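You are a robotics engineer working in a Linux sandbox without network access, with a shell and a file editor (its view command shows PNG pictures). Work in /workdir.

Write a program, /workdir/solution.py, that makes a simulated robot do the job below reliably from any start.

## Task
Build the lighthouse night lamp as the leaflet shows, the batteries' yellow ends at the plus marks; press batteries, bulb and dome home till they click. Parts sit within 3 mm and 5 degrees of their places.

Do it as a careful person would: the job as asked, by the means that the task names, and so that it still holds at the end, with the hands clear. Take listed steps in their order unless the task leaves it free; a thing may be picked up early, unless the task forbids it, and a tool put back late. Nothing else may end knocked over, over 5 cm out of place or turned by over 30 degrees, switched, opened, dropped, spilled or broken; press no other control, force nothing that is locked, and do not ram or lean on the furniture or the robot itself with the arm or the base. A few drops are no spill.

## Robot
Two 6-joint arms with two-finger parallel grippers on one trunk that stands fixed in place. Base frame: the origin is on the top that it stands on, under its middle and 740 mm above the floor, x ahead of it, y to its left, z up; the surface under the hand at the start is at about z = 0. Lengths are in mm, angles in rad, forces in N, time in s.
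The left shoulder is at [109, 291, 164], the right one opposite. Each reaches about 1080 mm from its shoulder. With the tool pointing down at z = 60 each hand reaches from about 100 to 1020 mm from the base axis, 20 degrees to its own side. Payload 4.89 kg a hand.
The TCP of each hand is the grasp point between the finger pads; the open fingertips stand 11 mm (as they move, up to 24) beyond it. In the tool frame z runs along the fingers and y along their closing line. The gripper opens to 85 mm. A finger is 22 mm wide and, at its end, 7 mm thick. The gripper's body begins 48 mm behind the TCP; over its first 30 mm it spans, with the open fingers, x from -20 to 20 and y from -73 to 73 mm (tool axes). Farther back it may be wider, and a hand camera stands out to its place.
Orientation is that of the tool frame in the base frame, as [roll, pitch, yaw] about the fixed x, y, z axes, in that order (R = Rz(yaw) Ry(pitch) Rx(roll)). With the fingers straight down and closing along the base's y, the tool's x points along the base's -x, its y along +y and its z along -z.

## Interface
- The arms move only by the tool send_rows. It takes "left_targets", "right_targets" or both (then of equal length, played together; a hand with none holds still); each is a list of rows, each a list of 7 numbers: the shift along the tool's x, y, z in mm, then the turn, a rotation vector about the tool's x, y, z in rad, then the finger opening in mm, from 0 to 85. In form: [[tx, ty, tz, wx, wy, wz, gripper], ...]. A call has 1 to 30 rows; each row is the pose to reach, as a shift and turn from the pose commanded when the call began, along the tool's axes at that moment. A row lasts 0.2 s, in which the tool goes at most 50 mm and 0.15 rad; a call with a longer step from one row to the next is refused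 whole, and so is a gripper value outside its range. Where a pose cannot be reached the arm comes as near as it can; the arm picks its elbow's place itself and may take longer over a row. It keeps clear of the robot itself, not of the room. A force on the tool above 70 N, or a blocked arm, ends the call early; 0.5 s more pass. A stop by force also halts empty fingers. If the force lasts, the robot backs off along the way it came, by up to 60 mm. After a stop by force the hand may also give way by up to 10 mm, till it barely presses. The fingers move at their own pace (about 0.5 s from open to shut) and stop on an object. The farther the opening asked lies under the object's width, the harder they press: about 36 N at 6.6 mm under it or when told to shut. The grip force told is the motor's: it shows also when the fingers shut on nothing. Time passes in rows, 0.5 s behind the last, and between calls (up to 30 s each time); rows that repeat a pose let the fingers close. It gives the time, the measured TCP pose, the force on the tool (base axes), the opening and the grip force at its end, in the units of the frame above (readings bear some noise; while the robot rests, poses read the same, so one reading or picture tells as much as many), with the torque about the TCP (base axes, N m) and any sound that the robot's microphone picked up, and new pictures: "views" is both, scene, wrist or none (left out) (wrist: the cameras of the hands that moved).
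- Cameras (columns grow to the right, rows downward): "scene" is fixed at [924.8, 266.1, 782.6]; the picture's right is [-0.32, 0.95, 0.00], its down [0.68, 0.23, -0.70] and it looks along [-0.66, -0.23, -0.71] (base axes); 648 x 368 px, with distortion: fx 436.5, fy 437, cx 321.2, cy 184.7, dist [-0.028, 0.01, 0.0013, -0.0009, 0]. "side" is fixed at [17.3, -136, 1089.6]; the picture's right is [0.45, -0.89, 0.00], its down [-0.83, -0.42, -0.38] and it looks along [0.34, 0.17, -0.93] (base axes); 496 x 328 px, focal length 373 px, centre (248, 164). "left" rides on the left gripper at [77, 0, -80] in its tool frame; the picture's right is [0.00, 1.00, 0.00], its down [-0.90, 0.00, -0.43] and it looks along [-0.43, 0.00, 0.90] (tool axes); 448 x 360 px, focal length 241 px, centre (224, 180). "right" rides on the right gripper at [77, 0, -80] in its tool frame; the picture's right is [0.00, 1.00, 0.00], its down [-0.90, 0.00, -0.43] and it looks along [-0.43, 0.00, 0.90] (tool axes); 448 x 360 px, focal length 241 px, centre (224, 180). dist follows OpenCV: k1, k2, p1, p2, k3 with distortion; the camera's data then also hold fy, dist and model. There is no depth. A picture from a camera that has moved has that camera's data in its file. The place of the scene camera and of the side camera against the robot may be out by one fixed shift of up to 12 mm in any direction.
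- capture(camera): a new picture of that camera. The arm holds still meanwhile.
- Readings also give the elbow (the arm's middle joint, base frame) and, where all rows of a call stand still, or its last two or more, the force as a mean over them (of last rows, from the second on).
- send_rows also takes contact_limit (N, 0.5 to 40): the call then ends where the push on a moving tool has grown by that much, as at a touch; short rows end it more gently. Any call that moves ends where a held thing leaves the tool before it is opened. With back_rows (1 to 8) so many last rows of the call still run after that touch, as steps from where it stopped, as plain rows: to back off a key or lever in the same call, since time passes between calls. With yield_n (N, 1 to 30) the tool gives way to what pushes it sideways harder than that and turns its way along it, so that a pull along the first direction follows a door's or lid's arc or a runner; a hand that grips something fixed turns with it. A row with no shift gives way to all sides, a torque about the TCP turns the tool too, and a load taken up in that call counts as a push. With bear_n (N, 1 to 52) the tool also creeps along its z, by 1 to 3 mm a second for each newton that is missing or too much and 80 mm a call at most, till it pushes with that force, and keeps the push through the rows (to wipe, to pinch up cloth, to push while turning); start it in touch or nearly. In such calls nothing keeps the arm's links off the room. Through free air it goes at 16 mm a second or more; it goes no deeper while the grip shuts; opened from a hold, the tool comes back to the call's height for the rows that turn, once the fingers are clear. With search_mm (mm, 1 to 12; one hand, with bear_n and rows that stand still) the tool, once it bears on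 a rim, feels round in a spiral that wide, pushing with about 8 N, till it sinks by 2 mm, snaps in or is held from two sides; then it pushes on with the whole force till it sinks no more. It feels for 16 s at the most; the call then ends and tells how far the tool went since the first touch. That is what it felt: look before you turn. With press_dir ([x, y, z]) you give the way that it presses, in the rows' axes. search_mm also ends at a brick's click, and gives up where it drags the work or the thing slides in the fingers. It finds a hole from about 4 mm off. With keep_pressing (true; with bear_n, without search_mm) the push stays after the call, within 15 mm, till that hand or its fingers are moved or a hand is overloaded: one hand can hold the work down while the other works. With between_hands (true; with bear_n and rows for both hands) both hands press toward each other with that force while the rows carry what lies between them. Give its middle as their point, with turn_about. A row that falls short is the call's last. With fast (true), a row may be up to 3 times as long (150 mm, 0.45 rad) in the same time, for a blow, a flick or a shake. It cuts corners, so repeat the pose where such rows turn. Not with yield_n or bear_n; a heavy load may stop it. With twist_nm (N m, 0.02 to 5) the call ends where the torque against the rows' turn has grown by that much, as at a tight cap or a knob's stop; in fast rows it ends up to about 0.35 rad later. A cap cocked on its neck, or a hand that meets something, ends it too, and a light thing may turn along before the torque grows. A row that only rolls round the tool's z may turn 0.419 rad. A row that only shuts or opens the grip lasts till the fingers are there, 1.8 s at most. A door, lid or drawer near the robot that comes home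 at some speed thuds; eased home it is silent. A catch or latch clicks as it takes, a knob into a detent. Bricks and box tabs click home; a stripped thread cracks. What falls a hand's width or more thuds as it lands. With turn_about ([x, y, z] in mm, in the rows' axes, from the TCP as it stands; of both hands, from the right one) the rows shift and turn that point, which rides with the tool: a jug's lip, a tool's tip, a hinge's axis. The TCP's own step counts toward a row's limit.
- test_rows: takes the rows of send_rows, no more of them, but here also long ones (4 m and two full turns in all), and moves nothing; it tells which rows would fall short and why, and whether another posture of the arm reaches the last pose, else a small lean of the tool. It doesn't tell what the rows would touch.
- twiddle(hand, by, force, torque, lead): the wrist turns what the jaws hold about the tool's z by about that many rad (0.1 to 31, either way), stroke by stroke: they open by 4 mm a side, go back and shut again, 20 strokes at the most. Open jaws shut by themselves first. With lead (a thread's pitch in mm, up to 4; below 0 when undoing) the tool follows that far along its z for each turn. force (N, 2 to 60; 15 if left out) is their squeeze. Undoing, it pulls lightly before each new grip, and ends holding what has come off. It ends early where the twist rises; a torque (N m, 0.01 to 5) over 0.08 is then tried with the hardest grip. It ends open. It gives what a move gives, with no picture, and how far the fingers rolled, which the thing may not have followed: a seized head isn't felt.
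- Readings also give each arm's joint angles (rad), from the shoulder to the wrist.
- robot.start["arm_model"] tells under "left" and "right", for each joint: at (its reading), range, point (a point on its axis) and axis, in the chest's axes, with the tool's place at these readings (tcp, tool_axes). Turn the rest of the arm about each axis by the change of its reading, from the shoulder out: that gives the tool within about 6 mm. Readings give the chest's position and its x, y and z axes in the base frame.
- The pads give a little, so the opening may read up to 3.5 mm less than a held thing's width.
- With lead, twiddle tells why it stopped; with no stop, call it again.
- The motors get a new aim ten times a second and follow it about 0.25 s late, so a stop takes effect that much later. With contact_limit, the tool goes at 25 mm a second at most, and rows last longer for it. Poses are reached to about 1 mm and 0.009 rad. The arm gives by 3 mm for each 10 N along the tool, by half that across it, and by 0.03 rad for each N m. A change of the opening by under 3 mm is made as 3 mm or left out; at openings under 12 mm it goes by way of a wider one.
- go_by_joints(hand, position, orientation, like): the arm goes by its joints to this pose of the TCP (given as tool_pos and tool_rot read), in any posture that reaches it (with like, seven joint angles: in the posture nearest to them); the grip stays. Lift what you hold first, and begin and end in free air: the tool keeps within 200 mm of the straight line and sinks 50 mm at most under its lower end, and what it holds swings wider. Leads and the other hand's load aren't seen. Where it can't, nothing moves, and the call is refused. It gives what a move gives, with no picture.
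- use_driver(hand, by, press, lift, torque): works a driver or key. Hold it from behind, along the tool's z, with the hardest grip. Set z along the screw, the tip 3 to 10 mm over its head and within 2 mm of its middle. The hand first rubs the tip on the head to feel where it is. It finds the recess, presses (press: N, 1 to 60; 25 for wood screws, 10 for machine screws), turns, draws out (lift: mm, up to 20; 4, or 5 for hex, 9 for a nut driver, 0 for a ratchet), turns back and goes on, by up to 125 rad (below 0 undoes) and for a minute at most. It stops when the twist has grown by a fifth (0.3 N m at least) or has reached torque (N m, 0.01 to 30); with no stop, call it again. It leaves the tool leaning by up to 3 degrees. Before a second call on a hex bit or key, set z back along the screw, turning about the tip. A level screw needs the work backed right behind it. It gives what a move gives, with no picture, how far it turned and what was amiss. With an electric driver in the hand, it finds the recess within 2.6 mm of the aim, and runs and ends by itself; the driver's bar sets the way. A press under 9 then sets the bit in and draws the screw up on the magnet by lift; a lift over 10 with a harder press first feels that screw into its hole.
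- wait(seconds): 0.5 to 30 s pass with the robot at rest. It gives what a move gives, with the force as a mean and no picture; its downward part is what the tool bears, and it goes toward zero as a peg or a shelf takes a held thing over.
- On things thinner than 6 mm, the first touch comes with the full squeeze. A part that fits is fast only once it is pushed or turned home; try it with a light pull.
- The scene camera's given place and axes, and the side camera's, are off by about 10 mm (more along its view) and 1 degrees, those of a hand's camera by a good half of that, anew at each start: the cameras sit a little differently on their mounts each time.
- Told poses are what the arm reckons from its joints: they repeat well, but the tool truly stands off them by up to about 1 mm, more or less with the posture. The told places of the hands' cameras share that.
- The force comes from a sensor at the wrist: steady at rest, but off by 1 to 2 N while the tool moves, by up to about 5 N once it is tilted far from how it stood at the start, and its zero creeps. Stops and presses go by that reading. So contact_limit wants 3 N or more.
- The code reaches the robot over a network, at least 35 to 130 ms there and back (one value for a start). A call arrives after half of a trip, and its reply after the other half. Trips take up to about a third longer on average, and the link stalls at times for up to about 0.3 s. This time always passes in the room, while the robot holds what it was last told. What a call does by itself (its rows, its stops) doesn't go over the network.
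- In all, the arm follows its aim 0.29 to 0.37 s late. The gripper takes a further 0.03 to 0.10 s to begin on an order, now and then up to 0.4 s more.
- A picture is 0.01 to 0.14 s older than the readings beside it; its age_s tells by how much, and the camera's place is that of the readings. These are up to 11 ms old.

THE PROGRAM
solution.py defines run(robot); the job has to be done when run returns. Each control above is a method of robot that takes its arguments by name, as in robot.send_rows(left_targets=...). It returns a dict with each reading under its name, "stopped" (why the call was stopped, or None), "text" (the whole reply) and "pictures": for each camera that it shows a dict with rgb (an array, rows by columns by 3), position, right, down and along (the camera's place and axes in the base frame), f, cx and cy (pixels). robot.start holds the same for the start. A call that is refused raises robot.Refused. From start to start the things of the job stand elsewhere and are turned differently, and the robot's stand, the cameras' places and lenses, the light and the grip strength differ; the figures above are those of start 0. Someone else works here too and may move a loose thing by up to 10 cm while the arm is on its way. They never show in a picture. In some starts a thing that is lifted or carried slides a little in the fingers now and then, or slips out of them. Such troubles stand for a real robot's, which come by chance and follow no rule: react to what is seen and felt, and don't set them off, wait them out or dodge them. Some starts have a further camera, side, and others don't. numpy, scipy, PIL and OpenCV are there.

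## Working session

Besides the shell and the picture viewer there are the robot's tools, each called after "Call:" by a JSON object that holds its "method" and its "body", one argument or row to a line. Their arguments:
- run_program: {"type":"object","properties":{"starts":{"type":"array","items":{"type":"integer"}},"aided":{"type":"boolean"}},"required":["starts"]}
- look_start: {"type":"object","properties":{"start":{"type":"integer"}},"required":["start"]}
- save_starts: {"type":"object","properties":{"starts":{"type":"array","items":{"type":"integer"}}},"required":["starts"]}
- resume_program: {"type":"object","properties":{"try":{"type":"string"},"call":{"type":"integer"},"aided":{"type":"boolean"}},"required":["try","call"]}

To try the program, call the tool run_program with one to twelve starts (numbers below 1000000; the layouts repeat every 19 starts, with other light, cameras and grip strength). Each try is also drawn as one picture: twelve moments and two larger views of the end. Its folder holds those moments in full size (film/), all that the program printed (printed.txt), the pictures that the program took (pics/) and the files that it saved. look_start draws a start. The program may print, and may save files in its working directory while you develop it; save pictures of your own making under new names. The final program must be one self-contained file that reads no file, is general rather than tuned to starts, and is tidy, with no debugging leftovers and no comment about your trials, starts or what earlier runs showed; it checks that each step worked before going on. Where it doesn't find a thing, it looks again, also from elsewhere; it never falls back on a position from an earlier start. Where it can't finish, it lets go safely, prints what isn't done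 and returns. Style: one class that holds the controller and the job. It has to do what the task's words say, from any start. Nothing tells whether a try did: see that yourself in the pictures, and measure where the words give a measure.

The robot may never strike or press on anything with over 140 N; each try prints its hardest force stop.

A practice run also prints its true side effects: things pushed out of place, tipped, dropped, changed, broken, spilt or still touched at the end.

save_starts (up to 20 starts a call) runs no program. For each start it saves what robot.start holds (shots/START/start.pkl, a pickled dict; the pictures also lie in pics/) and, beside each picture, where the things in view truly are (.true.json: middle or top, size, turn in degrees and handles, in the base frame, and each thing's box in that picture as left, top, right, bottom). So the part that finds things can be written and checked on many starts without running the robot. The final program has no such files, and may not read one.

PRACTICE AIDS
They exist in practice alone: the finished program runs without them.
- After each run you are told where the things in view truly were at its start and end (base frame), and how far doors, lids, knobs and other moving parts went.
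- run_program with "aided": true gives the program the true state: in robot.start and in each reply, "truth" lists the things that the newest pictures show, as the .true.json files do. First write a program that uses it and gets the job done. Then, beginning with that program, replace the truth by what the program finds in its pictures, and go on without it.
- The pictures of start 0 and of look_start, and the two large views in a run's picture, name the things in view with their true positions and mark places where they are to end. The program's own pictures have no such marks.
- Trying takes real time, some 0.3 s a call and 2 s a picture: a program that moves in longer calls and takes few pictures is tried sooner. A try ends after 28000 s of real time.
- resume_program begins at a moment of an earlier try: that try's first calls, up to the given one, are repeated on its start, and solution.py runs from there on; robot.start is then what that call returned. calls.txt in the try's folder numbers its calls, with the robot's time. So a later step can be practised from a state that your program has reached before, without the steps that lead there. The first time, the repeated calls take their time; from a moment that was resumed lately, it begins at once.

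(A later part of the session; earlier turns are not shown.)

```bash
cd /workdir; sed -n 1500,1935p solution.py
```

```text
        ends, options, berths, best = {}, [], {}, Record(cost=worst, side=None)
        for grip in grips_on(part.kind, part.frame, skews):
            key = grip.local[:3, :3].round(3).tobytes()
            if key not in ends:
                costs = [(cost + awkwardness(goal @ grip.local), k) for k, (cost, goal) in enumerate(goals)]
                ends[key] = sorted(end for end in costs if end[0] < worst)
            if ends[key]:
                options.append((grip.cost + ends[key][0][0], grip, ends[key]))
        for least, grip, endings in sorted(options, key=lambda option: option[0]):
            if least > best.cost - 0.2:
                break
            for side in SIDES:
                pick = grip_pose(part.kind, part.frame, grip)
                for opening, tightness in ((grip.span + 10, 0), (grip.span + 5, 0.5)):
                    first = grip.cost + tightness + self.berth(side, pick, opening, grip.width, full[side], bare[side])
                    if np.isfinite(first):
                        first += 0.15 * self.effort(side, joints_for(side, pick))
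                        break
                for cost, k in endings:
                    if first + cost >= best.cost:
                        break
                    put = goals[k][1] @ grip.local
                    key = side, grip.width, (put.round(2) + 0.0).tobytes()
                    if key not in berths:
                        berths[key] = self.berth(side, put, grip.width + 6, grip.width, bare[side], bare[side])
                    if np.isfinite(berths[key]):
                        cost += first + berths[key] + 0.08 * abs(joints_for(side, put) - joints_for(side, pick))[5]
                        if cost < best.cost:
                            best = Record(cost=cost, side=side, grip=grip, opening=opening, goal=goals[k][1])
        return best if best.side else None

    def free_spots(self, part, count=3):
        """Level places with room all round, for putting a part down."""
        grid = carry(self.base, [(x, y, 0) for x in range(-340, 341, 15) for y in range(-230, 111, 15)])
        reach = 0.5 * np.hypot(*np.sort(part.kind.size)[1:]) + 6
        grid[:, 2] = ground(self.base, grid)
        level = np.all([ground(self.base, grid + reach * heading(a)) == grid[:, 2] for a in np.arange(8) * np.pi / 4], 0)
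        grid = grid[level & (grid[:, 2] <= BOARD_TOP)]
        walls = [solid for solid in self.obstacles(part) if top_of(solid) > BOARD_TOP + 1]
        room = np.min([distance_to(solid, grid + 8 * Z) for solid in walls], 0) - reach
        apart = np.min([np.linalg.norm((grid - foot)[:, :2], axis=1) for foot in (0 * X, SHOULDER, SHOULDER * MIRROR["left"])], 0)
        merits = np.minimum(room, 45) + 0.5 * np.minimum(apart, 230) - 0.03 * np.linalg.norm(grid - part.frame[:3, 3], axis=1)
        chosen = []
        for k in np.argsort(-merits):
            if room[k] > 8 and len(chosen) < count and all(np.linalg.norm(grid[k] - other) > 70 for other in chosen):
                chosen.append(grid[k])
        return chosen

    def righting_cost(self, part, frame, up):
        """A cost for taking a part that lies in a pose from the side that has to come up (in its own axes)."""
        top = (frame[:3, :3] @ up) * [1, 1, 0]
        if np.linalg.norm(top) < 0.3:
            return 0.0
        along, closing = -unit(unit(top) + Z), unit(np.cross(top, Z))
        place = carry(frame, part.kind.centre) - 32 * along
        tools = [pose(np.column_stack([np.cross(line, along), line, along]), place) for line in (closing, -closing)]
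        scenes = {side: self.scene(side, part) for side in SIDES}
        costs = [min(self.berth(side, tool, 40, 40, scenes[side], scenes[side]), 3) for side in SIDES for tool in tools]
        return min(costs) + 0.3 * np.mean(costs)

    def plan_regrip(self, part, wanted):
        """A way to put a part down so that it can be taken better: as it is to sit, or else on the way there."""
        kind = part.kind
        rests = sorted(kind.rests, key=lambda rest: angle_between(rest[2, :3], wanted[2, :3]))
        tries = [(rank, rest, (0,)) for rank, rest in enumerate(rests)]
        # A part that lies too far over to be righted in one turn is let go leaning, and falls upright.
        tries[1:1] = [(0, lean, (0,)) for lean in kind.leans]
        if kind.size[2] > 1.5 * kind.size[0] and abs(part.frame[2, 2]) < 0.75:
            tries += [(rank, rest, (-0.35, 0.35, -0.7, 0.7)) for rank, rest, _ in tries if abs(rest[2, 2]) < 0.1]
        for rank, rest, skews in tries:
            # The bulb stands only in its holder, and may be let go a little above its seat there.
            in_holder = kind.name == "bulb" and rank == 0
            for spot in [carry(self.holder.frame, (HOLDER_SEAT + 2.5) * Z)] if in_holder else self.free_spots(part, 2):
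                goals = []
                for spin in SPINS:
                    goal = shift(*spot) @ turn(Z * yaw_of(self.base)) @ spin @ rest
                    off = min(np.linalg.norm(turn_between(form, wanted)) for form in alike(kind, goal))
                    cost = self.righting_cost(part, goal, wanted[2, :3]) if rank else 0.4 * off
                    goals += [(cost, form) for form in (alike(kind, goal) if abs(goal[2, 2]) < 0.99 else [goal])]
                found = self.plan(part, goals, 14.0 if any(skews) else 10.5 if rank else 7.5, skews)
                if found:
                    found.in_holder = in_holder
                    return found
        return None

    # ------------------------------------------------------------------------ handling

    def holding(self):
        """Whether the fingers still have the part between them."""
        return self.width(self.held.side) > self.opening[self.held.side] + 1.2

    def bears_out(self, found, part):
        """Whether one picture agrees with a part's pose, or shows too little to tell; less is asked after failures."""
        return found.score > (POSSIBLE if part.attempts < 4 else FAINT) or found.shown < 0.33

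    def take(self, part, plan, views):
        """Grips a part and lifts it; tells whether the hand has it."""
        side, grip, kind = plan.side, plan.grip, part.kind
        ready = grip_pose(kind, part.frame, grip) @ shift(0, 0, -BACK)
        self.set_fingers(side, plan.opening)
        if not self.travel(side, joints_for(side, ready)):
            self.shunned.append((side, ready))
            return False
        view, others = self.picture(side), self.known(part)
        slack = [2, 2, 1, 0.04, 0.04, 0.04] if part.rest is None else [2, 2, 1e-3, 1e-4, 1e-4, 0.04]
        found = fit(kind.shape, part.frame, views + [view] * 2, others, slack, (5, 3, 2))
        last = judge(kind.shape, found.frame, [view], others)
        if not self.bears_out(last, part) or misfit(kind, found.frame, part.frame).aside > 4:
            return False
        part.frame, tool = found.frame, grip_pose(kind, found.frame, grip)
        way_out = next((way for way in (HOVER * Z, -BACK * tool[:3, 2]) if self.in_reach(side, [tool, shift(*way) @ tool])), None)
        if way_out is None:
            self.shunned.append((side, ready))
            return False
        self.line(side, tool @ shift(0, 0, -BACK * 0.75))
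        if not self.line(side, tool, 5, contact_limit=7):
            self.trim(side, tool)
        if np.linalg.norm(self.tool(side)[:3, 3] - tool[:3, 3]) < 2.5:
            self.set_fingers(side, grip.width - 7)
            miss = carry(inverse(self.tool(side)), tool[:3, 3])
            if grip.width - 4 < self.width(side) < grip.span + 2.5:
                local = shift(miss[0], 0, miss[2]) @ inverse(grip.local)
                self.held = Record(side=side, part=part, width=self.width(side), local=local, gripped=local,
                                   origin=tool @ inverse(grip.local))
                self.line(side, shift(*way_out) @ self.tool(side), 10)
                return self.holding()
        self.draw_back(side, plan.opening)
        return False

    def draw_back(self, side, opening):
        self.set_fingers(side, opening)
        self.line(side, self.tool(side) @ shift(0, 0, -BACK), 12)

    def let_go(self):
        """Opens the fingers and draws the hand back."""
        held, self.held = self.held, None
        held.part.frame, held.part.rest = self.tool(held.side) @ held.local, None
        self.draw_back(held.side, held.width + 6)

    def look_held(self):
        """Sees how the part sits in the fingers; gives the view, or None if it is gone or sits badly."""
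        held, kind = self.held, self.held.part.kind
        view = self.picture(held.side)
        if not self.holding():
            return None
        found = fit_in_hand(kind, view.tool @ held.gripped, view)
        held.local = inverse(view.tool) @ found.frame
        if found.slid:
            held.gripped = held.local
        view.carried = [Record(shape=kind.shape, frame=found.frame)]
        return view if self.bears_out(found, held.part) else None

    def carry_to(self, goal):
        """Brings the held part to hover over a pose; tells whether it got there."""
        side, hover = self.held.side, self.hold_at(goal, HOVER)
        joints = joints_for(side, hover)
        if joints is not None and self.travel(side, joints):
            return self.holding()
        if self.holding():
            self.shunned.append((side, hover))
        return False

    def hold_at(self, goal, height=0.0):
        """The tool's pose that has the held part so high over a pose."""
        return shift(0, 0, height) @ goal @ inverse(self.held.local)

    def height_over(self, goal):
        return self.tool(self.held.side)[2, 3] - self.hold_at(goal)[2, 3]

    def feel_down(self, goal):
        """Lowers the held part slowly till it touches; gives its height over a pose, or None if it meets nothing."""
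        side = self.held.side
        touched = self.play(side, glide(self.tool(side), self.hold_at(goal, -10), 0.8)[1:], 0.81, contact_limit=4)
        return self.height_over(goal) if touched else None

    def set_down(self, goal):
        """Puts the held part on the table or the board; tells whether it did."""
        side = self.held.side
        if not self.carry_to(goal):
            return False
        self.look_held()
        if not self.holding() or self.line(side, self.hold_at(goal, 7), 10, contact_limit=6) and self.height_over(goal) > 14:
            return False
        self.feel_down(goal)
        self.let_go()
        return True

    def unload(self):
        """Frees the hand after a step has failed: puts the part back, or notes that it has slipped out."""
        held, side = self.held, self.held.side
        part = held.part
        if self.holding():
            self.line(side, shift(0, 0, 25) @ self.tool(side), 8)
            level = shift(0, 0, -ground(self.base, held.origin[:3, 3])) @ held.origin
            spots = [shift(*(spot - level[:3, 3] * [1, 1, 0])) @ level for spot in self.free_spots(part)]
            for goal in [held.origin] + spots:
                if self.holding() and self.set_down(goal):
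                    return
        if self.holding():
            self.line(side, shift(0, 0, -self.tool(side)[2, 3]) @ self.tool(side), 3, contact_limit=5)
            return self.let_go()
        self.held, part.frame, part.near = None, None, (self.tool(side) @ held.local)[:3, 3]
        self.draw_back(side, held.width + 6)

    # ------------------------------------------------------------------------ building

    def footing(self, part):
        """The built part that a part sits on, or else the base."""
        for other in self.parts:
            if other.place is not None and other.kind.name == FOOTINGS.get(part.kind.name):
                return other
        return Record(shape=BASE_SHAPE, frame=self.base, place=np.eye(4))

    def aim(self, below, goal, views):
        """Shifts a goal by how far the views show what is below it off where it should be."""
        nominal = self.base @ below.place
        others = [thing for thing in self.known() if thing.shape is not below.shape]
        slack = [2, 2, 0.5, 1e-4, 1e-4, 0.01 if np.ptp(below.shape.points[:, 0]) > 70 else 1e-4]
        found = fit(below.shape, below.frame, views, others, slack, (5, 3, 2))
        return (found.frame if found.score > 0.3 else below.frame) @ inverse(nominal) @ goal

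    def insert(self, below, nominal, depth, catch):
        """Sets the held part into a seat, trying round it by touch; gives the pose at which it went in, or None."""
        side = self.held.side
        views = [self.look_held() if self.carry_to(nominal) else None]
        if not views[0]:
            return None
        self.line(side, self.hold_at(self.aim(below, nominal, views), depth + 9), 10, contact_limit=6)
        for number, (ahead, aside) in enumerate(PROBES):
            if number % 6 == 0:
                views.append(self.look_held())
                if not views[-1]:
                    return None
                goal = self.aim(below, nominal, views[:2])
            closing = unit(self.tool(side)[:3, 1] * [1, 1, 0])
            tried = shift(*(ahead * np.cross(Z, closing) + aside * closing)) @ goal
            above = self.hold_at(tried, max(depth + 3, min(self.height_over(goal), depth + 5)))
            self.line(side, above, 3)
            self.trim(side, above)
            height = self.feel_down(tried)
            if height is None or not self.holding():
                return None
            if height < (depth + catch) / 2 + 0.3 or self.heard_click:
                return tried
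            self.line(side, shift(0, 0, max(3, depth + 3 - height)) @ self.tool(side), 3)
        return None

    def press(self, side, forces):
        """Pushes down harder and harder till a click is heard, and takes the push off again."""
        start = self.tool(side)
        for force in forces:
            if not self.heard_click:
                # Under load the arm strays sideways, which would drag the work along.
                over = shift(*(start - self.tool(side))[:2, 3], 0) @ self.tool(side)
                self.send(side, [over] * 6, bear_n=force, press_dir=(-self.tool(side)[2, :3]).tolist())
        for _ in range(6):
            push = self.reading[side + "_ft_force"][2]
            if push > 4:
                self.send(side, [shift(0, 0, 0.25 * push) @ self.tool(side)])

    def press_with_tips(self, part):
        """Pushes a part that sits in its seat home with the shut fingers; tells whether it clicked."""
        middle = carry(part.frame, part.kind.centre)
        top = carry(part.frame, part.shape.points)[:, 2].max()
        options, self.heard_click = [], False
        for side, spin in itertools.product(SIDES, SPINS[::3]):
            tool = shift(middle[0], middle[1], top + fingertip(0)) @ turn(Z * yaw_of(self.base)) @ spin @ turn(Y * np.pi)
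            cost = self.berth(side, tool, 0, 0, self.scene(side, part), self.scene(side, part))
            if np.isfinite(cost):
                options.append((cost + self.effort(side, joints_for(side, tool)), side, tool))
        for _, side, tool in sorted(options, key=lambda option: option[0])[:6]:
            if self.travel(side, joints_for(side, shift(0, 0, HOVER) @ tool)):
                self.set_fingers(side, 0)
                if not self.line(side, shift(0, 0, 6) @ tool, 8, contact_limit=6):
                    self.trim(side, shift(0, 0, 6) @ tool)
                    self.line(side, shift(0, 0, -9) @ tool, 1, contact_limit=4)
                    self.press(side, (20, 32, 43, 52))
                self.line(side, shift(0, 0, HOVER) @ tool, 10)
                break
        return self.heard_click

    def sits(self, part, goal, leeway=1.0):
        """Whether a part is in its seat, though perhaps not yet pressed home."""
        kind, below = part.kind, self.footing(part)
        off = misfit(kind, part.frame, goal)
        drift = np.linalg.norm((below.frame - self.base @ below.place)[:2, 3])
        highest = max(2.4, kind.depth / 2) + (0 if part.clicked else kind.catch)
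        return off.aside < 2.8 * leeway + drift and -3 * leeway < off.above < highest * leeway \
            and off.angle < (10 if kind.catch else 4) * DEG * leeway

    def look_over(self, part, views=()):
        """Looks at a part in its seat from above and from the side, and gives what the views show."""
        kind, views = part.kind, list(views)
        for elevation in (60, 35)[len(views):]:
            views += filter(None, [self.look_at(carry(part.frame, kind.centre), 110 + 0.9 * kind.size.max(), elevation * DEG,
                                                unlike=views, without=part)])
        # A ring's turn shows only in its small windows, which a fit has to start close to.
        spins = range(-15, 16, 5) if kind.folds == 4 else (0,)
        starts = [shift(0, 0, raised) @ part.frame @ turn(Z * spin * DEG) for raised in (0, kind.depth) for spin in spins]
        found = max((fit(kind.shape, start, views, self.known(part), [2, 2, 1.5, 0.03, 0.03, 0.05], (5, 3, 2))
                     for start in starts), key=lambda f: f.score)
        if found.score > LIKELY:
            part.frame = found.frame
        return found

    def verify(self, part, goal, views=()):
        return self.look_over(part, views).score > LIKELY and self.sits(part, goal)

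    def stage(self, plan):
        """Puts the held part down to take it anew; tells whether it did."""
        if not plan.in_holder:
            return self.set_down(plan.goal)
        seat = self.insert(self.holder, shift(0, 0, -2.5) @ plan.goal, 8 - HOLDER_SEAT, 1.0)
        if seat is not None:
            self.let_go()
        return seat is not None

    def seat(self, part, plan, goal):
        """Sets the held part in its place and lets go; tells whether it went in."""
        side, below = plan.side, self.footing(part)
        seat = self.insert(below, plan.goal, part.kind.depth, part.kind.catch)
        if seat is None:
            return False
        drift = (below.frame - self.base @ below.place)[:3, 3] * [1, 1, 0]
        if part.kind.catch:
            self.press(side, (12, 22))
        elif np.linalg.norm(drift) > 0.8:
            # The seats have some play, which is used to keep the tower over its foot.
            seat = shift(*-unit(drift) * 0.9) @ seat
            self.trim(side, shift(*-unit(drift) * 0.9) @ self.tool(side))
        self.let_go()
        part.frame, part.clicked = seat @ inverse(plan.goal) @ goal, self.heard_click
        return True

    def bring(self, part, goal, views):
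        """Takes a loose part to its place, or a step nearer to it; gives the arm that did so, or None."""
        forms = [(0, form) for form in alike(part.kind, goal)]
        steady = part.rest is not None or part.attempts > 6 and not self.sits(part, goal)
        part.doubtful |= part.frame[2, 2] < 0.5
        direct = self.plan(part, forms, 3.0) if steady else None
        if steady and not direct and angle_between(part.frame[2, :3], goal[2, :3]) < 0.1 and part.staged:
            direct = self.plan(part, forms)
        plan = direct or self.plan_regrip(part, goal)
        if not plan:
            plan = direct = self.plan(part, forms)
        if not plan:
            self.shunned = []
        elif self.take(part, plan, views):
            self.heard_click, part.clicked, part.presses = False, False, 0
            if self.seat(part, plan, goal) if direct else self.stage(plan):
                part.staged = True
                return plan.side
        if self.held:
            self.unload()
            if part.frame is None and np.linalg.norm((part.near - goal[:3, 3])[:2]) < 12:
                part.frame = goal
        return None

    def mount(self, part, place):
        """Makes one attempt to get a part into its place, and notes the place if it is seen there then."""
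        kind, goal = part.kind, self.base @ place
        views = self.locate(part)
        stubborn = part.presses >= 2 and not part.clicked
        if stubborn or not self.sits(part, goal):
            side = self.bring(part, goal, views)
            if side is None:
                return self.review(place)
            if stubborn and kind.name == "dome" and not self.sits(part, goal):
                return self.doubt_tube()
            if not (self.sits(part, goal) and self.verify(part, goal, [self.picture(side)])):
                return
        if kind.catch and not part.clicked:
            part.clicked, part.presses = self.press_with_tips(part), part.presses + 1
            if not (self.verify(part, goal) and part.clicked):
                return
        way = carry(part.frame, kind.centre) - carry(goal, kind.centre)
        part.place, part.frame, part.attempts = place, shift(way[0], way[1], 0) @ goal, 0

    def doubt_tube(self):
        """The dome clicks into one end of the tube only, and the ends look alike: has the tube turned over if in doubt."""
        tube = next(part for part in self.parts if part.kind.name == "tube")
        if tube.doubtful:
            tube.frame, tube.place, tube.rest = end_over_end(tube.kind, tube.frame), None, None
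        tube.doubtful = True

    def review(self, place):
        """Looks over the parts built at a place from the top down, and takes those for loose that have come off."""
        for part in self.parts[::-1]:
            if part.place is not None and np.allclose(part.place[:2, 3], place[:2, 3]):
                before, found = part.frame, self.look_over(part)
                if found.shown < 0.6 or found.score > 0.3 and self.sits(part, self.base @ part.place, 1.5):
                    part.frame = before
                    return
                part.place, part.rest = None, None

    def open_steps(self):
        """The leaflet's steps that are not done, as (kind, place)."""
        return [(kind, place) for kind in KIT for place in kind.places if not any(part.place is place for part in self.parts)]

    def build(self):
        """Works through the leaflet, looks the lamp over, and mends what has come off."""
        self.survey()
        for _ in range(3):
            while self.open_steps():
                kind, place = self.open_steps()[0]
                spot = (self.base @ place)[:3, 3]
                part = min((part for part in self.parts if part.kind is kind and part.place is None),
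                           key=lambda p: 0 if p.frame is None else np.linalg.norm(p.frame[:3, 3] - spot))
                part.attempts, self.attempts = part.attempts + 1, self.attempts + 1
                if part.attempts > 14 or self.attempts > 80:
                    raise RuntimeError(f"the {kind.name} cannot be put in its place")
                self.mount(part, place)
            for spot in (TOWER_AT, HOUSE_AT, *PEGS):
                self.review(shift(*spot, 0))
            if not self.open_steps():
                return

    def clear_hands(self):
        """Puts down what is held and takes both arms away from the work."""
        if self.held:
            self.unload()
        for side in SIDES:
            self.park(side)

    def work(self):
        for step in (self.build, self.clear_hands):
            try:
                step()
            except Exception as trouble:  # whatever it is, the hands are still to be freed and taken away
                print(f"Stopped: {trouble}.")
        missing = [kind.name for kind, _ in self.open_steps()]
        print(f"Not done: {', '.join(missing)}." if missing else "The lamp is built.")


def run(robot):
    LampBuilder(robot).work()
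```

Call:
{"method": "run_program", "body": {
  "starts": [700,701,702,703,704,705,706,707,708,709,710,711],
  "aided": false
}}

```text
start 700: the program ran to its end; ended at 1048 s after 625 calls; force stops 0; side effects: none; picture: runs/036_start700/film.png
truly, at the start (base frame, mm): keeper house middle [419.0, -188.0, 29.0], turned 10.0 degrees; house roof middle [446.0, -275.0, 32.0], turned 176.0 degrees; widest tower ring middle [405.0, 202.0, 27.0], turned -163.0 degrees; second widest tower ring middle [433.0, 386.0, 27.0], turned -115.0 degrees; second narrowest tower ring middle [401.0, 283.0, 27.0], turned -22.0 degrees; narrowest tower ring middle [320.0, 210.0, 27.0], turned -90.0 degrees; lantern gallery middle [305.0, -305.0, 20.0], turned -90.0 degrees; lantern tube middle [117.0, 283.0, 16.0], turned -92.0 degrees; poplar tree middle [82.0, 180.0, 28.0], turned 105.0 degrees; poplar tree middle [153.0, 307.0, 12.0], turned 145.0 degrees; lamp battery middle [172.0, -110.0, 7.0], turned 102.0 degrees; lamp battery middle [164.0, -209.0, 7.0], turned 165.0 degrees; lantern dome middle [120.0, -300.0, 16.0], turned 52.0 degrees; lighthouse leaflet middle [592.0, 24.0, 133.0], turned -89.0 degrees; lighthouse island base middle [335.0, 20.0, 26.0], turned -90.0 degrees; lighthouse kit board middle [335.0, 20.0, 10.0], turned -90.0 degrees
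truly, at the end (base frame, mm): keeper house middle [351.0, -20.0, 49.0], turned 90.0 degrees; house roof middle [351.0, -20.0, 86.0], turned -90.0 degrees; widest tower ring middle [349.0, 84.0, 47.0], turned -157.0 degrees; second widest tower ring middle [350.0, 84.0, 77.0], turned -90.0 degrees; second narrowest tower ring middle [350.0, 84.0, 107.0], turned -22.0 degrees; narrowest tower ring middle [350.0, 84.0, 137.0], turned -90.0 degrees; lantern gallery middle [350.0, 84.0, 160.0], turned -43.0 degrees; lantern tube middle [350.0, 83.0, 177.0], turned -113.0 degrees; poplar tree middle [282.0, 42.0, 57.0], turned 74.0 degrees; poplar tree middle [283.0, -71.0, 57.0], turned 109.0 degrees; lamp battery middle [367.0, -20.0, 40.0], turned -90.0 degrees; lamp battery middle [336.0, -20.0, 40.0], turned -90.0 degrees; lantern dome middle [350.0, 83.0, 204.0], turned 101.0 degrees
The lamp is built.

start 701: the program ran to its end; ended at 1042 s after 609 calls; force stops 0; side effects: none; picture: runs/036_start701/film.png
truly, at the start (base frame, mm): keeper house middle [395.0, -280.0, 29.0], turned -90.0 degrees; house roof middle [440.0, -441.0, 32.0], turned 46.0 degrees; widest tower ring middle [398.0, 119.0, 27.0], turned 78.0 degrees; second widest tower ring middle [456.0, 290.0, 27.0], turned -6.0 degrees; second narrowest tower ring middle [430.0, 192.0, 27.0], turned 88.0 degrees; narrowest tower ring middle [320.0, 110.0, 27.0], turned -90.0 degrees; lantern gallery middle [305.0, -405.0, 20.0], turned -90.0 degrees; lantern tube middle [96.0, 214.0, 16.0], turned -83.0 degrees; poplar tree middle [57.0, 120.0, 28.0], turned 61.0 degrees; poplar tree middle [287.0, 296.0, 37.0], turned -115.0 degrees; lamp battery middle [170.0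, -175.0, 7.0], turned 6.0 degrees; lamp battery middle [150.0, -53.0, 7.0], turned -18.0 degrees; lantern bulb middle [147.0, 237.0, 7.0], turned 22.0 degrees; lantern dome middle [239.0, -455.0, 25.0], turned -7.0 degrees; lighthouse leaflet middle [596.0, -128.0, 133.0], turned -88.0 degrees; lighthouse island base middle [335.0, -80.0, 26.0], turned -90.0 degrees
truly, at the end (base frame, mm): keeper house middle [351.0, -121.0, 49.0], turned -90.0 degrees; house roof middle [350.0, -120.0, 86.0], turned 90.0 degrees; widest tower ring middle [349.0, -16.0, 47.0], turned 62.0 degrees; second widest tower ring middle [350.0, -16.0, 77.0], turned -90.0 degrees; second narrowest tower ring middle [350.0, -16.0, 107.0], turned 59.0 degrees; narrowest tower ring middle [350.0, -16.0, 137.0], turned -89.0 degrees; lantern gallery middle [351.0, -17.0, 160.0], turned -64.0 degrees; lantern tube middle [351.0, -17.0, 177.0], turned -115.0 degrees; poplar tree middle [283.0, -58.0, 57.0], turned 82.0 degrees; poplar tree middle [283.0, -171.0, 57.0], turned -174.0 degrees; lantern bulb middle [351.0, -17.0, 174.0], turned 169.0 degrees; lantern dome middle [351.0, -17.0, 204.0], turned 157.0 degrees
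The lamp is built.

start 702: the program ran to its end; ended at 1186 s after 685 calls; force stops 0; side effects: none; picture: runs/036_start702/film.png
truly, at the start (base frame, mm): keeper house middle [395.0, -280.0, 29.0], turned -90.0 degrees; house roof middle [418.0, -477.0, 31.0], turned -16.0 degrees; widest tower ring middle [453.0, 110.0, 27.0], turned -107.0 degrees; second widest tower ring middle [320.0, 205.0, 27.0], turned -90.0 degrees; second narrowest tower ring middle [434.0, 271.0, 27.0], turned -93.0 degrees; narrowest tower ring middle [320.0, 110.0, 27.0], turned -90.0 degrees; lantern gallery middle [481.0, -382.0, 18.0], turned 87.0 degrees; lantern tube middle [98.0, 228.0, 16.0], turned -163.0 degrees; poplar tree middle [101.0, 84.0, 28.0], turned 171.0 degrees; poplar tree middle [137.0, 162.0, 12.0], turned -86.0 degrees; lamp battery middle [167.0, -252.0, 7.0], turned 150.0 degrees; lamp battery middle [149.0, -312.0, 7.0], turned -29.0 degrees; lantern bulb middle [178.0, 316.0, 7.0], turned -45.0 degrees; lantern dome middle [227.0, -380.0, 25.0], turned -90.0 degrees; lighthouse leaflet middle [600.0, -80.0, 133.0], turned -90.0 degrees; lighthouse island base middle [335.0, -80.0, 26.0], turned -90.0 degrees
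truly, at the end (base frame, mm): keeper house middle [351.0, -121.0, 49.0], turned -90.0 degrees; house roof middle [351.0, -120.0, 86.0], turned 90.0 degrees; widest tower ring middle [350.0, -16.0, 47.0], turned -128.0 degrees; second widest tower ring middle [350.0, -16.0, 77.0], turned -90.0 degrees; second narrowest tower ring middle [350.0, -16.0, 107.0], turned -127.0 degrees; narrowest tower ring middle [351.0, -16.0, 137.0], turned -90.0 degrees; lantern gallery middle [351.0, -16.0, 160.0], turned 151.0 degrees; lantern tube middle [351.0, -16.0, 177.0], turned 155.0 degrees; poplar tree middle [283.0, -58.0, 57.0], turned 144.0 degrees; poplar tree middle [283.0, -172.0, 57.0], turned 31.0 degrees; lamp battery middle [367.0, -121.0, 40.0], turned -90.0 degrees; lamp battery middle [336.0, -121.0, 40.0], turned -90.0 degrees; lantern bulb middle [351.0, -16.0, 174.0], turned -156.0 degrees; lantern dome middle [351.0, -16.0, 204.0], turned -64.0 degrees
The lamp is built.

start 703: the program ran to its end; ended at 1132 s after 667 calls; force stops 0; side effects: none; picture: runs/036_start703/film.png
truly, at the start (base frame, mm): keeper house middle [419.0, -185.0, 29.0], turned 54.0 degrees; house roof middle [395.0, -300.0, 32.0], turned -90.0 degrees; widest tower ring middle [390.0, 188.0, 27.0], turned 89.0 degrees; second widest tower ring middle [483.0, 390.0, 24.0], turned 159.0 degrees; second narrowest tower ring middle [442.0, 295.0, 27.0], turned 36.0 degrees; narrowest tower ring middle [320.0, 210.0, 27.0], turned -90.0 degrees; lantern gallery middle [485.0, -305.0, 17.0], turned 107.0 degrees; lantern tube middle [87.0, 281.0, 16.0], turned -94.0 degrees; poplar tree middle [151.0, -119.0, 28.0], turned 50.0 degrees; poplar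 tree middle [149.0, 166.0, 28.0], turned -81.0 degrees; lamp battery middle [160.0, -56.0, 7.0], turned 162.0 degrees; lamp battery middle [130.0, -160.0, 7.0], turned 2.0 degrees; lantern bulb middle [183.0, 390.0, 7.0], turned -90.0 degrees; lantern dome middle [125.0, -302.0, 16.0], turned 68.0 degrees; lighthouse leaflet middle [600.0, 20.0, 133.0], turned -90.0 degrees; lighthouse island base middle [335.0, 20.0, 26.0], turned -90.0 degrees
truly, at the end (base frame, mm): keeper house middle [351.0, -21.0, 49.0], turned 90.0 degrees; house roof middle [351.0, -21.0, 86.0], turned -90.0 degrees; widest tower ring middle [349.0, 84.0, 47.0], turned 74.0 degrees; second widest tower ring middle [349.0, 84.0, 77.0], turned 90.0 degrees; second narrowest tower ring middle [350.0, 84.0, 107.0], turned 4.0 degrees; narrowest tower ring middle [350.0, 84.0, 137.0], turned -90.0 degrees; lantern gallery middle [350.0, 83.0, 160.0], turned 158.0 degrees; lantern tube middle [350.0, 84.0, 177.0], turned -119.0 degrees; poplar tree middle [283.0, -71.0, 57.0], turned 71.0 degrees; poplar tree middle [282.0, 42.0, 57.0], turned -75.0 degrees; lamp battery middle [367.0, -20.0, 40.0], turned -90.0 degrees; lamp battery middle [336.0, -20.0, 40.0], turned -90.0 degrees; lantern bulb middle [350.0, 83.0, 174.0], turned 34.0 degrees; lantern dome middle [350.0, 84.0, 204.0], turned 109.0 degrees
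The lamp is built.

start 704: the program ran to its end; ended at 1124 s after 665 calls; force stops 0; side effects: none; picture: runs/036_start704/film.png
truly, at the start (base frame, mm): keeper house middle [431.0, -190.0, 29.0], turned 44.0 degrees; house roof middle [400.0, -364.0, 32.0], turned -95.0 degrees; widest tower ring middle [415.0, 215.0, 27.0], turned -90.0 degrees; second widest tower ring middle [422.0, 393.0, 27.0], turned -160.0 degrees; second narrowest tower ring middle [487.0, 294.0, 24.0], turned -77.0 degrees; narrowest tower ring middle [320.0, 210.0, 27.0], turned -90.0 degrees; lantern gallery middle [295.0, -365.0, 20.0], turned 93.0 degrees; lantern tube middle [235.0, 310.0, 25.0], turned -90.0 degrees; poplar tree middle [167.0, 247.0, 12.0], turned -91.0 degrees; poplar tree middle [138.0, 131.0, 28.0], turned -165.0 degrees; lamp battery middle [156.0, -103.0, 7.0], turned -43.0 degrees; lamp battery middle [151.0, -157.0, 7.0], turned -21.0 degrees; lantern bulb middle [230.0, 405.0, 16.0], turned 68.0 degrees; lantern dome middle [181.0, -358.0, 20.0], turned -52.0 degrees; lighthouse leaflet middle [597.0, 33.0, 133.0], turned -91.0 degrees; lighthouse island base middle [335.0, 20.0, 26.0], turned -90.0 degrees
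truly, at the end (base frame, mm): keeper house middle [351.0, -20.0, 49.0], turned 90.0 degrees; house roof middle [350.0, -20.0, 86.0], turned -90.0 degrees; widest tower ring middle [349.0, 84.0, 47.0], turned -111.0 degrees; second widest tower ring middle [348.0, 84.0, 77.0], turned 180.0 degrees; second narrowest tower ring middle [348.0, 84.0, 107.0], turned -88.0 degrees; narrowest tower ring middle [349.0, 84.0, 137.0], turned -90.0 degrees; lantern gallery middle [348.0, 84.0, 160.0], turned 122.0 degrees; lantern tube middle [348.0, 84.0, 177.0], turned -106.0 degrees; poplar tree middle [283.0, -71.0, 57.0], turned -166.0 degrees; poplar tree middle [282.0, 41.0, 57.0], turned -178.0 degrees; lantern dome middle [348.0, 84.0, 204.0], turned -2.0 degrees
The lamp is built.

start 705: the program ran to its end; ended at 1054 s after 643 calls; force stops 0; side effects: none; picture: runs/036_start705/film.png
truly, at the start (base frame, mm): keeper house middle [395.0, -280.0, 29.0], turned -90.0 degrees; house roof middle [395.0, -400.0, 32.0], turned -90.0 degrees; widest tower ring middle [415.0, 115.0, 27.0], turned -90.0 degrees; second widest tower ring middle [291.0, 309.0, 27.0], turned -92.0 degrees; second narrowest tower ring middle [437.0, 219.0, 27.0], turned 3.0 degrees; narrowest tower ring middle [320.0, 110.0, 27.0], turned -90.0 degrees; lantern gallery middle [486.0, -430.0, 17.0], turned -54.0 degrees; lantern tube middle [114.0, 269.0, 16.0], turned -50.0 degrees; poplar tree middle [131.0, 138.0, 28.0], turned -7.0 degrees; poplar tree middle [161.0, -80.0, 28.0], turned -8.0 degrees; lamp battery middle [166.0, -213.0, 7.0], turned -173.0 degrees; lamp battery middle [142.0, -294.0, 7.0], turned -88.0 degrees; lantern bulb middle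 [205.0, 330.0, 7.0], turned -32.0 degrees; lantern dome middle [197.0, -465.0, 25.0], turned 35.0 degrees; lighthouse leaflet middle [591.0, -70.0, 133.0], turned -89.0 degrees; lighthouse island base middle [335.0, -80.0, 26.0], turned -90.0 degrees
truly, at the end (base frame, mm): keeper house middle [351.0, -121.0, 49.0], turned -90.0 degrees; house roof middle [350.0, -121.0, 86.0], turned -90.0 degrees; widest tower ring middle [349.0, -16.0, 47.0], turned -101.0 degrees; second widest tower ring middle [349.0, -16.0, 77.0], turned -90.0 degrees; second narrowest tower ring middle [350.0, -16.0, 107.0], turned -8.0 degrees; narrowest tower ring middle [349.0, -17.0, 137.0], turned -90.0 degrees; lantern gallery middle [349.0, -17.0, 160.0], turned 9.0 degrees; lantern tube middle [349.0, -17.0, 177.0], turned -80.0 degrees; poplar tree middle [283.0, -172.0, 57.0], turned -21.0 degrees; poplar tree middle [283.0, -58.0, 57.0], turned 11.0 degrees; lamp battery middle [367.0, -121.0, 40.0], turned -90.0 degrees; lamp battery middle [336.0, -121.0, 40.0], turned -90.0 degrees; lantern bulb middle [349.0, -17.0, 174.0], turned -168.0 degrees; lantern dome middle [349.0, -17.0, 204.0], turned 79.0 degrees
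The lamp is built.

start 706: the program ran to its end; ended at 1180 s after 708 calls; force stops 0; side effects: none; picture: runs/036_start706/film.png
truly, at the start (base frame, mm): keeper house middle [395.0, -230.0, 29.0], turned -90.0 degrees; house roof middle [417.0, -374.0, 32.0], turned -67.0 degrees; widest tower ring middle [455.0, 174.0, 27.0], turned 101.0 degrees; second widest tower ring middle [432.0, 349.0, 27.0], turned 124.0 degrees; second narrowest tower ring middle [415.0, 260.0, 27.0], turned -90.0 degrees; narrowest tower ring middle [320.0, 160.0, 27.0], turned -90.0 degrees; lantern gallery middle [305.0, -355.0, 20.0], turned -90.0 degrees; lantern tube middle [235.0, 260.0, 25.0], turned -90.0 degrees; poplar tree middle [132.0, 194.0, 28.0], turned -134.0 degrees; poplar tree middle [208.0, -36.0, 37.0], turned -104.0 degrees; lamp battery middle [174.0, -286.0, 12.0], turned -7.0 degrees; lamp battery middle [169.0, -227.0, 7.0], turned -160.0 degrees; lantern bulb middle [158.0, 317.0, 7.0], turned 134.0 degrees; lantern dome middle [196.0, -435.0, 20.0], turned -14.0 degrees; lighthouse leaflet middle [600.0, -30.0, 133.0], turned -90.0 degrees; lighthouse island base middle [335.0, -30.0, 26.0], turned -90.0 degrees
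truly, at the end (base frame, mm): keeper house middle [351.0, -70.0, 49.0], turned -90.0 degrees; house roof middle [351.0, -70.0, 86.0], turned -90.0 degrees; widest tower ring middle [349.0, 34.0, 47.0], turned 99.0 degrees; second widest tower ring middle [349.0, 34.0, 77.0], turned 90.0 degrees; second narrowest tower ring middle [350.0, 34.0, 107.0], turned -111.0 degrees; narrowest tower ring middle [350.0, 34.0, 137.0], turned -90.0 degrees; lantern gallery middle [350.0, 34.0, 160.0], turned -76.0 degrees; lantern tube middle [349.0, 34.0, 177.0], turned -110.0 degrees; poplar tree middle [283.0, -121.0, 57.0], turned -177.0 degrees; poplar tree middle [282.0, -8.0, 57.0], turned -94.0 degrees; lantern bulb middle [350.0, 34.0, 174.0], turned -61.0 degrees; lantern dome middle [349.0, 34.0, 204.0], turned 20.0 degrees
The lamp is built.

start 707: the program ran to its end; ended at 1132 s after 709 calls; force stops 0; side effects: none; picture: runs/036_start707/film.png
truly, at the start (base frame, mm): keeper house middle [423.0, -274.0, 29.0], turned 133.0 degrees; house roof middle [395.0, -400.0, 32.0], turned -90.0 degrees; widest tower ring middle [440.0, 91.0, 27.0], turned -98.0 degrees; second widest tower ring middle [346.0, 324.0, 24.0], turned 80.0 degrees; second narrowest tower ring middle [439.0, 300.0, 27.0], turned -13.0 degrees; narrowest tower ring middle [320.0, 110.0, 27.0], turned -90.0 degrees; lantern gallery middle [485.0, -385.0, 17.0], turned -74.0 degrees; lantern tube middle [121.0, 187.0, 16.0], turned 66.0 degrees; poplar tree middle [203.0, -85.0, 37.0], turned 68.0 degrees; poplar tree middle [163.0, 79.0, 28.0], turned 76.0 degrees; lamp battery middle [205.0, -334.0, 16.0], turned -4.0 degrees; lamp battery middle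 [161.0, -246.0, 7.0], turned -122.0 degrees; lantern bulb middle [201.0, 322.0, 7.0], turned 47.0 degrees; lantern dome middle [198.0, -466.0, 25.0], turned -169.0 degrees; lighthouse leaflet middle [600.0, -80.0, 133.0], turned -90.0 degrees; lighthouse island base middle [335.0, -80.0, 26.0], turned -90.0 degrees
truly, at the end (base frame, mm): keeper house middle [351.0, -120.0, 49.0], turned 90.0 degrees; house roof middle [351.0, -121.0, 86.0], turned -90.0 degrees; widest tower ring middle [349.0, -16.0, 47.0], turned -95.0 degrees; second widest tower ring middle [349.0, -16.0, 77.0], turned 90.0 degrees; second narrowest tower ring middle [349.0, -15.0, 107.0], turned -55.0 degrees; narrowest tower ring middle [349.0, -15.0, 137.0], turned -90.0 degrees; lantern gallery middle [350.0, -15.0, 160.0], turned -22.0 degrees; lantern tube middle [350.0, -16.0, 177.0], turned 27.0 degrees; poplar tree middle [282.0, -58.0, 57.0], turned 70.0 degrees; poplar tree middle [283.0, -171.0, 57.0], turned 76.0 degrees; lamp battery middle [336.0, -120.0, 40.0], turned -90.0 degrees; lamp battery middle [367.0, -120.0, 40.0], turned -91.0 degrees; lantern bulb middle [350.0, -15.0, 174.0], turned 176.0 degrees; lantern dome middle [350.0, -16.0, 204.0], turned -155.0 degrees
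The lamp is built.

start 708: the program ran to its end; ended at 1169 s after 698 calls; force stops 0; side effects: none; picture: runs/036_start708/film.png
truly, at the start (base frame, mm): keeper house middle [452.0, -170.0, 29.0], turned 80.0 degrees; house roof middle [471.0, -337.0, 32.0], turned 101.0 degrees; widest tower ring middle [398.0, 192.0, 27.0], turned -4.0 degrees; second widest tower ring middle [320.0, 305.0, 27.0], turned -90.0 degrees; second narrowest tower ring middle [473.0, 346.0, 27.0], turned -72.0 degrees; narrowest tower ring middle [320.0, 210.0, 27.0], turned -90.0 degrees; lantern gallery middle [319.0, -380.0, 17.0], turned -81.0 degrees; lantern tube middle [204.0, 424.0, 21.0], turned 86.0 degrees; poplar tree middle [186.0, 258.0, 28.0], turned -3.0 degrees; poplar tree middle [277.0, 418.0, 28.0], turned -155.0 degrees; lamp battery middle [230.0, -175.0, 20.0], turned -90.0 degrees; lamp battery middle [172.0, -120.0, 7.0], turned 84.0 degrees; lantern bulb middle [150.0, 291.0, 7.0], turned -173.0 degrees; lantern dome middle [153.0, -256.0, 16.0], turned -24.0 degrees; lighthouse leaflet middle [600.0, 20.0, 133.0], turned -90.0 degrees; lighthouse island base middle [335.0, 20.0, 26.0], turned -90.0 degrees
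truly, at the end (base frame, mm): keeper house middle [351.0, -20.0, 49.0], turned 90.0 degrees; house roof middle [351.0, -21.0, 86.0], turned 90.0 degrees; widest tower ring middle [349.0, 84.0, 47.0], turned -12.0 degrees; second widest tower ring middle [349.0, 84.0, 77.0], turned -90.0 degrees; second narrowest tower ring middle [349.0, 83.0, 107.0], turned -81.0 degrees; narrowest tower ring middle [349.0, 83.0, 137.0], turned -90.0 degrees; lantern gallery middle [349.0, 83.0, 160.0], turned -6.0 degrees; lantern tube middle [349.0, 83.0, 177.0], turned 80.0 degrees; poplar tree middle [282.0, 41.0, 57.0], turned -23.0 degrees; poplar tree middle [283.0, -71.0, 57.0], turned 170.0 degrees; lamp battery middle [336.0, -20.0, 40.0], turned -90.0 degrees; lamp battery middle [367.0, -20.0, 40.0], turned -91.0 degrees; lantern bulb middle [349.0, 83.0, 174.0], turned -94.0 degrees; lantern dome middle [349.0, 83.0, 204.0], turned 15.0 degrees
The lamp is built.

start 709: the program ran to its end; ended at 1174 s after 696 calls; force stops 0; side effects: none; picture: runs/036_start709/film.png
truly, at the start (base frame, mm): keeper house middle [408.0, -260.0, 29.0], turned -179.0 degrees; house roof middle [488.0, -356.0, 30.0], turned -151.0 degrees; widest tower ring middle [415.0, 115.0, 27.0], turned -90.0 degrees; second widest tower ring middle [374.0, 186.0, 27.0], turned -87.0 degrees; second narrowest tower ring middle [474.0, 203.0, 27.0], turned 127.0 degrees; narrowest tower ring middle [320.0, 110.0, 27.0], turned -90.0 degrees; lantern gallery middle [305.0, -405.0, 20.0], turned -90.0 degrees; lantern tube middle [90.0, 282.0, 16.0], turned -42.0 degrees; poplar tree middle [109.0, -194.0, 28.0], turned 134.0 degrees; poplar tree middle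 [102.0, 54.0, 28.0], turned -59.0 degrees; lamp battery middle [197.0, -86.0, 16.0], turned -7.0 degrees; lamp battery middle [152.0, -304.0, 7.0], turned 167.0 degrees; lantern bulb middle [219.0, 319.0, 11.0], turned 89.0 degrees; lantern dome middle [181.0, -462.0, 20.0], turned 95.0 degrees; lighthouse leaflet middle [600.0, -80.0, 133.0], turned -90.0 degrees
truly, at the end (base frame, mm): keeper house middle [351.0, -121.0, 49.0], turned -90.0 degrees; house roof middle [351.0, -121.0, 86.0], turned -90.0 degrees; widest tower ring middle [349.0, -17.0, 47.0], turned -103.0 degrees; second widest tower ring middle [349.0, -16.0, 77.0], turned -91.0 degrees; second narrowest tower ring middle [349.0, -16.0, 107.0], turned 105.0 degrees; narrowest tower ring middle [349.0, -16.0, 137.0], turned -90.0 degrees; lantern gallery middle [349.0, -16.0, 160.0], turned -87.0 degrees; lantern tube middle [349.0, -16.0, 177.0], turned -80.0 degrees; poplar tree middle [283.0, -171.0, 57.0], turned 153.0 degrees; poplar tree middle [282.0, -59.0, 57.0], turned -90.0 degrees; lamp battery middle [367.0, -121.0, 40.0], turned -90.0 degrees; lantern bulb middle [349.0, -16.0, 174.0], turned 174.0 degrees; lantern dome middle [349.0, -16.0, 204.0], turned 121.0 degrees
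The lamp is built.

start 710: the program ran to its end; ended at 1250 s after 716 calls; force stops 0; side effects: none; picture: runs/036_start710/film.png
truly, at the start (base frame, mm): keeper house middle [438.0, -277.0, 29.0], turned 87.0 degrees; house roof middle [399.0, -441.0, 32.0], turned -156.0 degrees; widest tower ring middle [414.0, 139.0, 27.0], turned 14.0 degrees; second widest tower ring middle [320.0, 205.0, 27.0], turned -90.0 degrees; second narrowest tower ring middle [434.0, 296.0, 27.0], turned 101.0 degrees; narrowest tower ring middle [320.0, 110.0, 27.0], turned -90.0 degrees; lantern gallery middle [305.0, -405.0, 20.0], turned -90.0 degrees; lantern tube middle [83.0, 280.0, 16.0], turned 157.0 degrees; poplar tree middle [142.0, -196.0, 28.0], turned 72.0 degrees; poplar tree middle [146.0, -81.0, 28.0], turned -66.0 degrees; lamp battery middle [230.0, -275.0, 20.0], turned -90.0 degrees; lamp battery middle [177.0, -294.0, 7.0], turned -96.0 degrees; lantern bulb middle [180.0, 217.0, 7.0], turned -148.0 degrees; lantern dome middle [211.0, -484.0, 20.0], turned -121.0 degrees; lighthouse leaflet middle [596.0, -81.0, 133.0], turned -89.0 degrees; lighthouse island base middle [335.0, -80.0, 26.0], turned -90.0 degrees
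truly, at the end (base frame, mm): keeper house middle [351.0, -120.0, 49.0], turned 90.0 degrees; house roof middle [351.0, -120.0, 86.0], turned -90.0 degrees; widest tower ring middle [349.0, -16.0, 47.0], turned -3.0 degrees; second widest tower ring middle [349.0, -16.0, 77.0], turned -90.0 degrees; second narrowest tower ring middle [349.0, -16.0, 107.0], turned 50.0 degrees; narrowest tower ring middle [349.0, -17.0, 137.0], turned -90.0 degrees; lantern gallery middle [349.0, -17.0, 160.0], turned -61.0 degrees; lantern tube middle [349.0, -17.0, 177.0], turned 112.0 degrees; poplar tree middle [283.0, -171.0, 57.0], turned 79.0 degrees; poplar tree middle [282.0, -58.0, 57.0], turned -77.0 degrees; lamp battery middle [367.0, -120.0, 40.0], turned -90.0 degrees; lantern bulb middle [349.0, -17.0, 174.0], turned 110.0 degrees; lantern dome middle [349.0, -17.0, 204.0], turned -31.0 degrees
The lamp is built.

start 711: the program ran to its end; ended at 952 s after 587 calls; force stops 0; side effects: none; picture: runs/036_start711/film.png
truly, at the start (base frame, mm): keeper house middle [393.0, -265.0, 29.0], turned -62.0 degrees; house roof middle [443.0, -401.0, 32.0], turned 159.0 degrees; widest tower ring middle [453.0, 113.0, 27.0], turned -17.0 degrees; second widest tower ring middle [320.0, 205.0, 27.0], turned -90.0 degrees; second narrowest tower ring middle [433.0, 270.0, 27.0], turned 179.0 degrees; narrowest tower ring middle [320.0, 110.0, 27.0], turned -90.0 degrees; lantern gallery middle [315.0, -461.0, 20.0], turned -175.0 degrees; lantern tube middle [74.0, 207.0, 16.0], turned 132.0 degrees; poplar tree middle [123.0, 97.0, 28.0], turned -62.0 degrees; poplar tree middle [161.0, -37.0, 28.0], turned 29.0 degrees; lamp battery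 middle [157.0, -104.0, 7.0], turned 129.0 degrees; lamp battery middle [155.0, -269.0, 7.0], turned 175.0 degrees; lantern bulb middle [162.0, 242.0, 7.0], turned 172.0 degrees; lantern dome middle [210.0, -457.0, 25.0], turned 109.0 degrees; lighthouse leaflet middle [600.0, -80.0, 133.0], turned -90.0 degrees; lighthouse island base middle [335.0, -80.0, 26.0], turned -90.0 degrees
truly, at the end (base frame, mm): keeper house middle [352.0, -120.0, 49.0], turned -90.0 degrees; house roof middle [352.0, -120.0, 86.0], turned -90.0 degrees; widest tower ring middle [349.0, -16.0, 47.0], turned -18.0 degrees; second widest tower ring middle [349.0, -16.0, 77.0], turned -90.0 degrees; second narrowest tower ring middle [349.0, -16.0, 107.0], turned 171.0 degrees; narrowest tower ring middle [349.0, -16.0, 137.0], turned -90.0 degrees; lantern gallery middle [349.0, -16.0, 160.0], turned -98.0 degrees; lantern tube middle [349.0, -17.0, 177.0], turned 89.0 degrees; poplar tree middle [283.0, -171.0, 57.0], turned -112.0 degrees; poplar tree middle [283.0, -57.0, 57.0], turned 11.0 degrees; lantern bulb middle [349.0, -16.0, 174.0], turned -60.0 degrees; lantern dome middle [349.0, -17.0, 204.0], turned 137.0 degrees
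The lamp is built.
```

```bash
cd /workdir; ls runs/036_start700 | head; ls runs/036_start700/pics | wc -l; head -c 1200 runs/036_start700/calls.txt; echo; for s in 700 701 702 703 704 705 706 707 708 709 710 711; do echo -n "$s: "; grep -ciE "click|snap" runs/036_start$s/calls.txt; done; cat /tmp/near.py; cat /tmp/s530.py
```

```text
calls.txt
film
film.png
pics
printed.txt
solution.py
284
1 1.1 s send_rows
2 2.4 s send_rows
3 6.7 s send_rows
4 10.9 s send_rows
5 11.8 s send_rows
6 14.5 s send_rows
7 15.4 s send_rows
8 19.0 s send_rows
9 19.9 s send_rows
10 25.1 s send_rows
11 26.6 s send_rows
12 27.5 s send_rows
13 30.5 s send_rows
14 31.4 s send_rows
15 33.8 s send_rows
16 34.7 s send_rows
17 38.9 s send_rows
18 39.9 s send_rows
19 40.6 s test_rows
20 42.4 s send_rows
21 46.7 s send_rows
22 48.4 s send_rows
23 51.5 s send_rows
24 52.4 s send_rows
25 55.2 s send_rows
26 56.1 s send_rows
27 59.5 s send_rows
28 60.4 s send_rows
29 65.6 s send_rows
30 67.3 s send_rows
31 68.2 s send_rows
32 71.2 s send_rows
33 72.1 s send_rows
34 75.1 s send_rows
35 76.0 s send_rows
36 80.1 s send_rows
37 81.0 s send_rows
38 92.6 s send_rows
39 94.7 s send_rows
40 95.6 s send_rows
41 99.2 s send_rows
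42 100.1 s send_rows
43 103.5 s send_rows
44 107.3 s send_rows
45 108.2 s send_rows
46 108.3 s test_rows
47 109.2 s send_rows
48 111.7 s send_rows
49 112.6 s send_rows
50 113.5 s send_rows
51 114.5 s send_rows
52 115.8 s send_rows
53 117.5 s send_rows
54 122.6 s send_rows
55 124.1 s send_rows
56 125.0 s send_rows
57 126.9 s send_rows
58 127.8 s send_rows
59 129.0 s send_rows
60 129.9 s sen
700: 0
701: 0
702: 0
703: 0
704: 0
705: 0
706: 0
707: 0
708: 0
709: 0
710: 0
711: 0
import sys,glob,os,json
import numpy as np
from PIL import Image, ImageDraw
def cams(r):
    out=[]
    for f in sorted(glob.glob(f'runs/{r}/pics/*_left.png')+glob.glob(f'runs/{r}/pics/*_right.png'),key=lambda f:int(os.path.basename(f).split('_')[0])):
        j=f[:-4]+'.json'
        if os.path.exists(j): out.append((f,json.load(open(j))))
    return out
def crop(f,j,p,half):
    d=np.array(p)-j['position']; z=d@j['along']
    u=j['cx']+j['f']*(d@j['right'])/z; v=j['cy']+j['f']*(d@j['down'])/z; h=half*j['f']/z
    ok=z>40 and z<260 and 30<u<418 and 25<v<335
    if not ok: return None
    im=Image.open(f).convert('RGB').crop((int(u-h),int(v-h),int(u+h),int(v+h))).resize((200,200),Image.LANCZOS)
    ImageDraw.Draw(im).text((3,3),f.split('/')[1][4:]+' '+os.path.basename(f)[:-4],fill=(0,255,0))
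    return im
if __name__=='__main__':
    rows=[]
    for r,y0 in (('025_start212',-30),('025_start214',20),('025_start215',-80),('025_start301',20)):
        c=cams(r)[-42:]
        ims=[i for i in (crop(f,j,(349,y0+64,176),45) for f,j in c) if i]
        idx=np.linspace(0,len(ims)-1,8).astype(int)
        rows.append([ims[k] for k in idx])
    for r,y0 in (('025_start213',-80),('024_start202',None),('024_start205',None)):
        if y0 is None:
            y0={202%19:None}.get(0)
        rows.append(r)
    im=Image.new('RGB',(1600,800))
    for k,row in enumerate(rows[:4]):
        for m,i in enumerate(row): im.paste(i,(m*200,k*200))
    im.save('v/a.png')
import sys; sys.path.insert(0,'/tmp')
from near import *
c=cams('031_start530')
lo,hi=int(sys.argv[1]),int(sys.argv[2])
sel=[(f,j) for f,j in c if lo<=int(os.path.basename(f).split('_')[0])<=hi]
im=Image.new('RGB',(320*5,257*((len(sel)+4)//5)))
for k,(f,j) in enumerate(sel):
    a=Image.open(f).convert('RGB').resize((320,257),Image.LANCZOS); ImageDraw.Draw(a).text((3,3),os.path.basename(f)+' '+str(np.round(j['position']).astype(int).tolist()),fill=(255,255,0))
    im.paste(a,((k%5)*320,(k//5)*257))
im.save('v/a.png')
```

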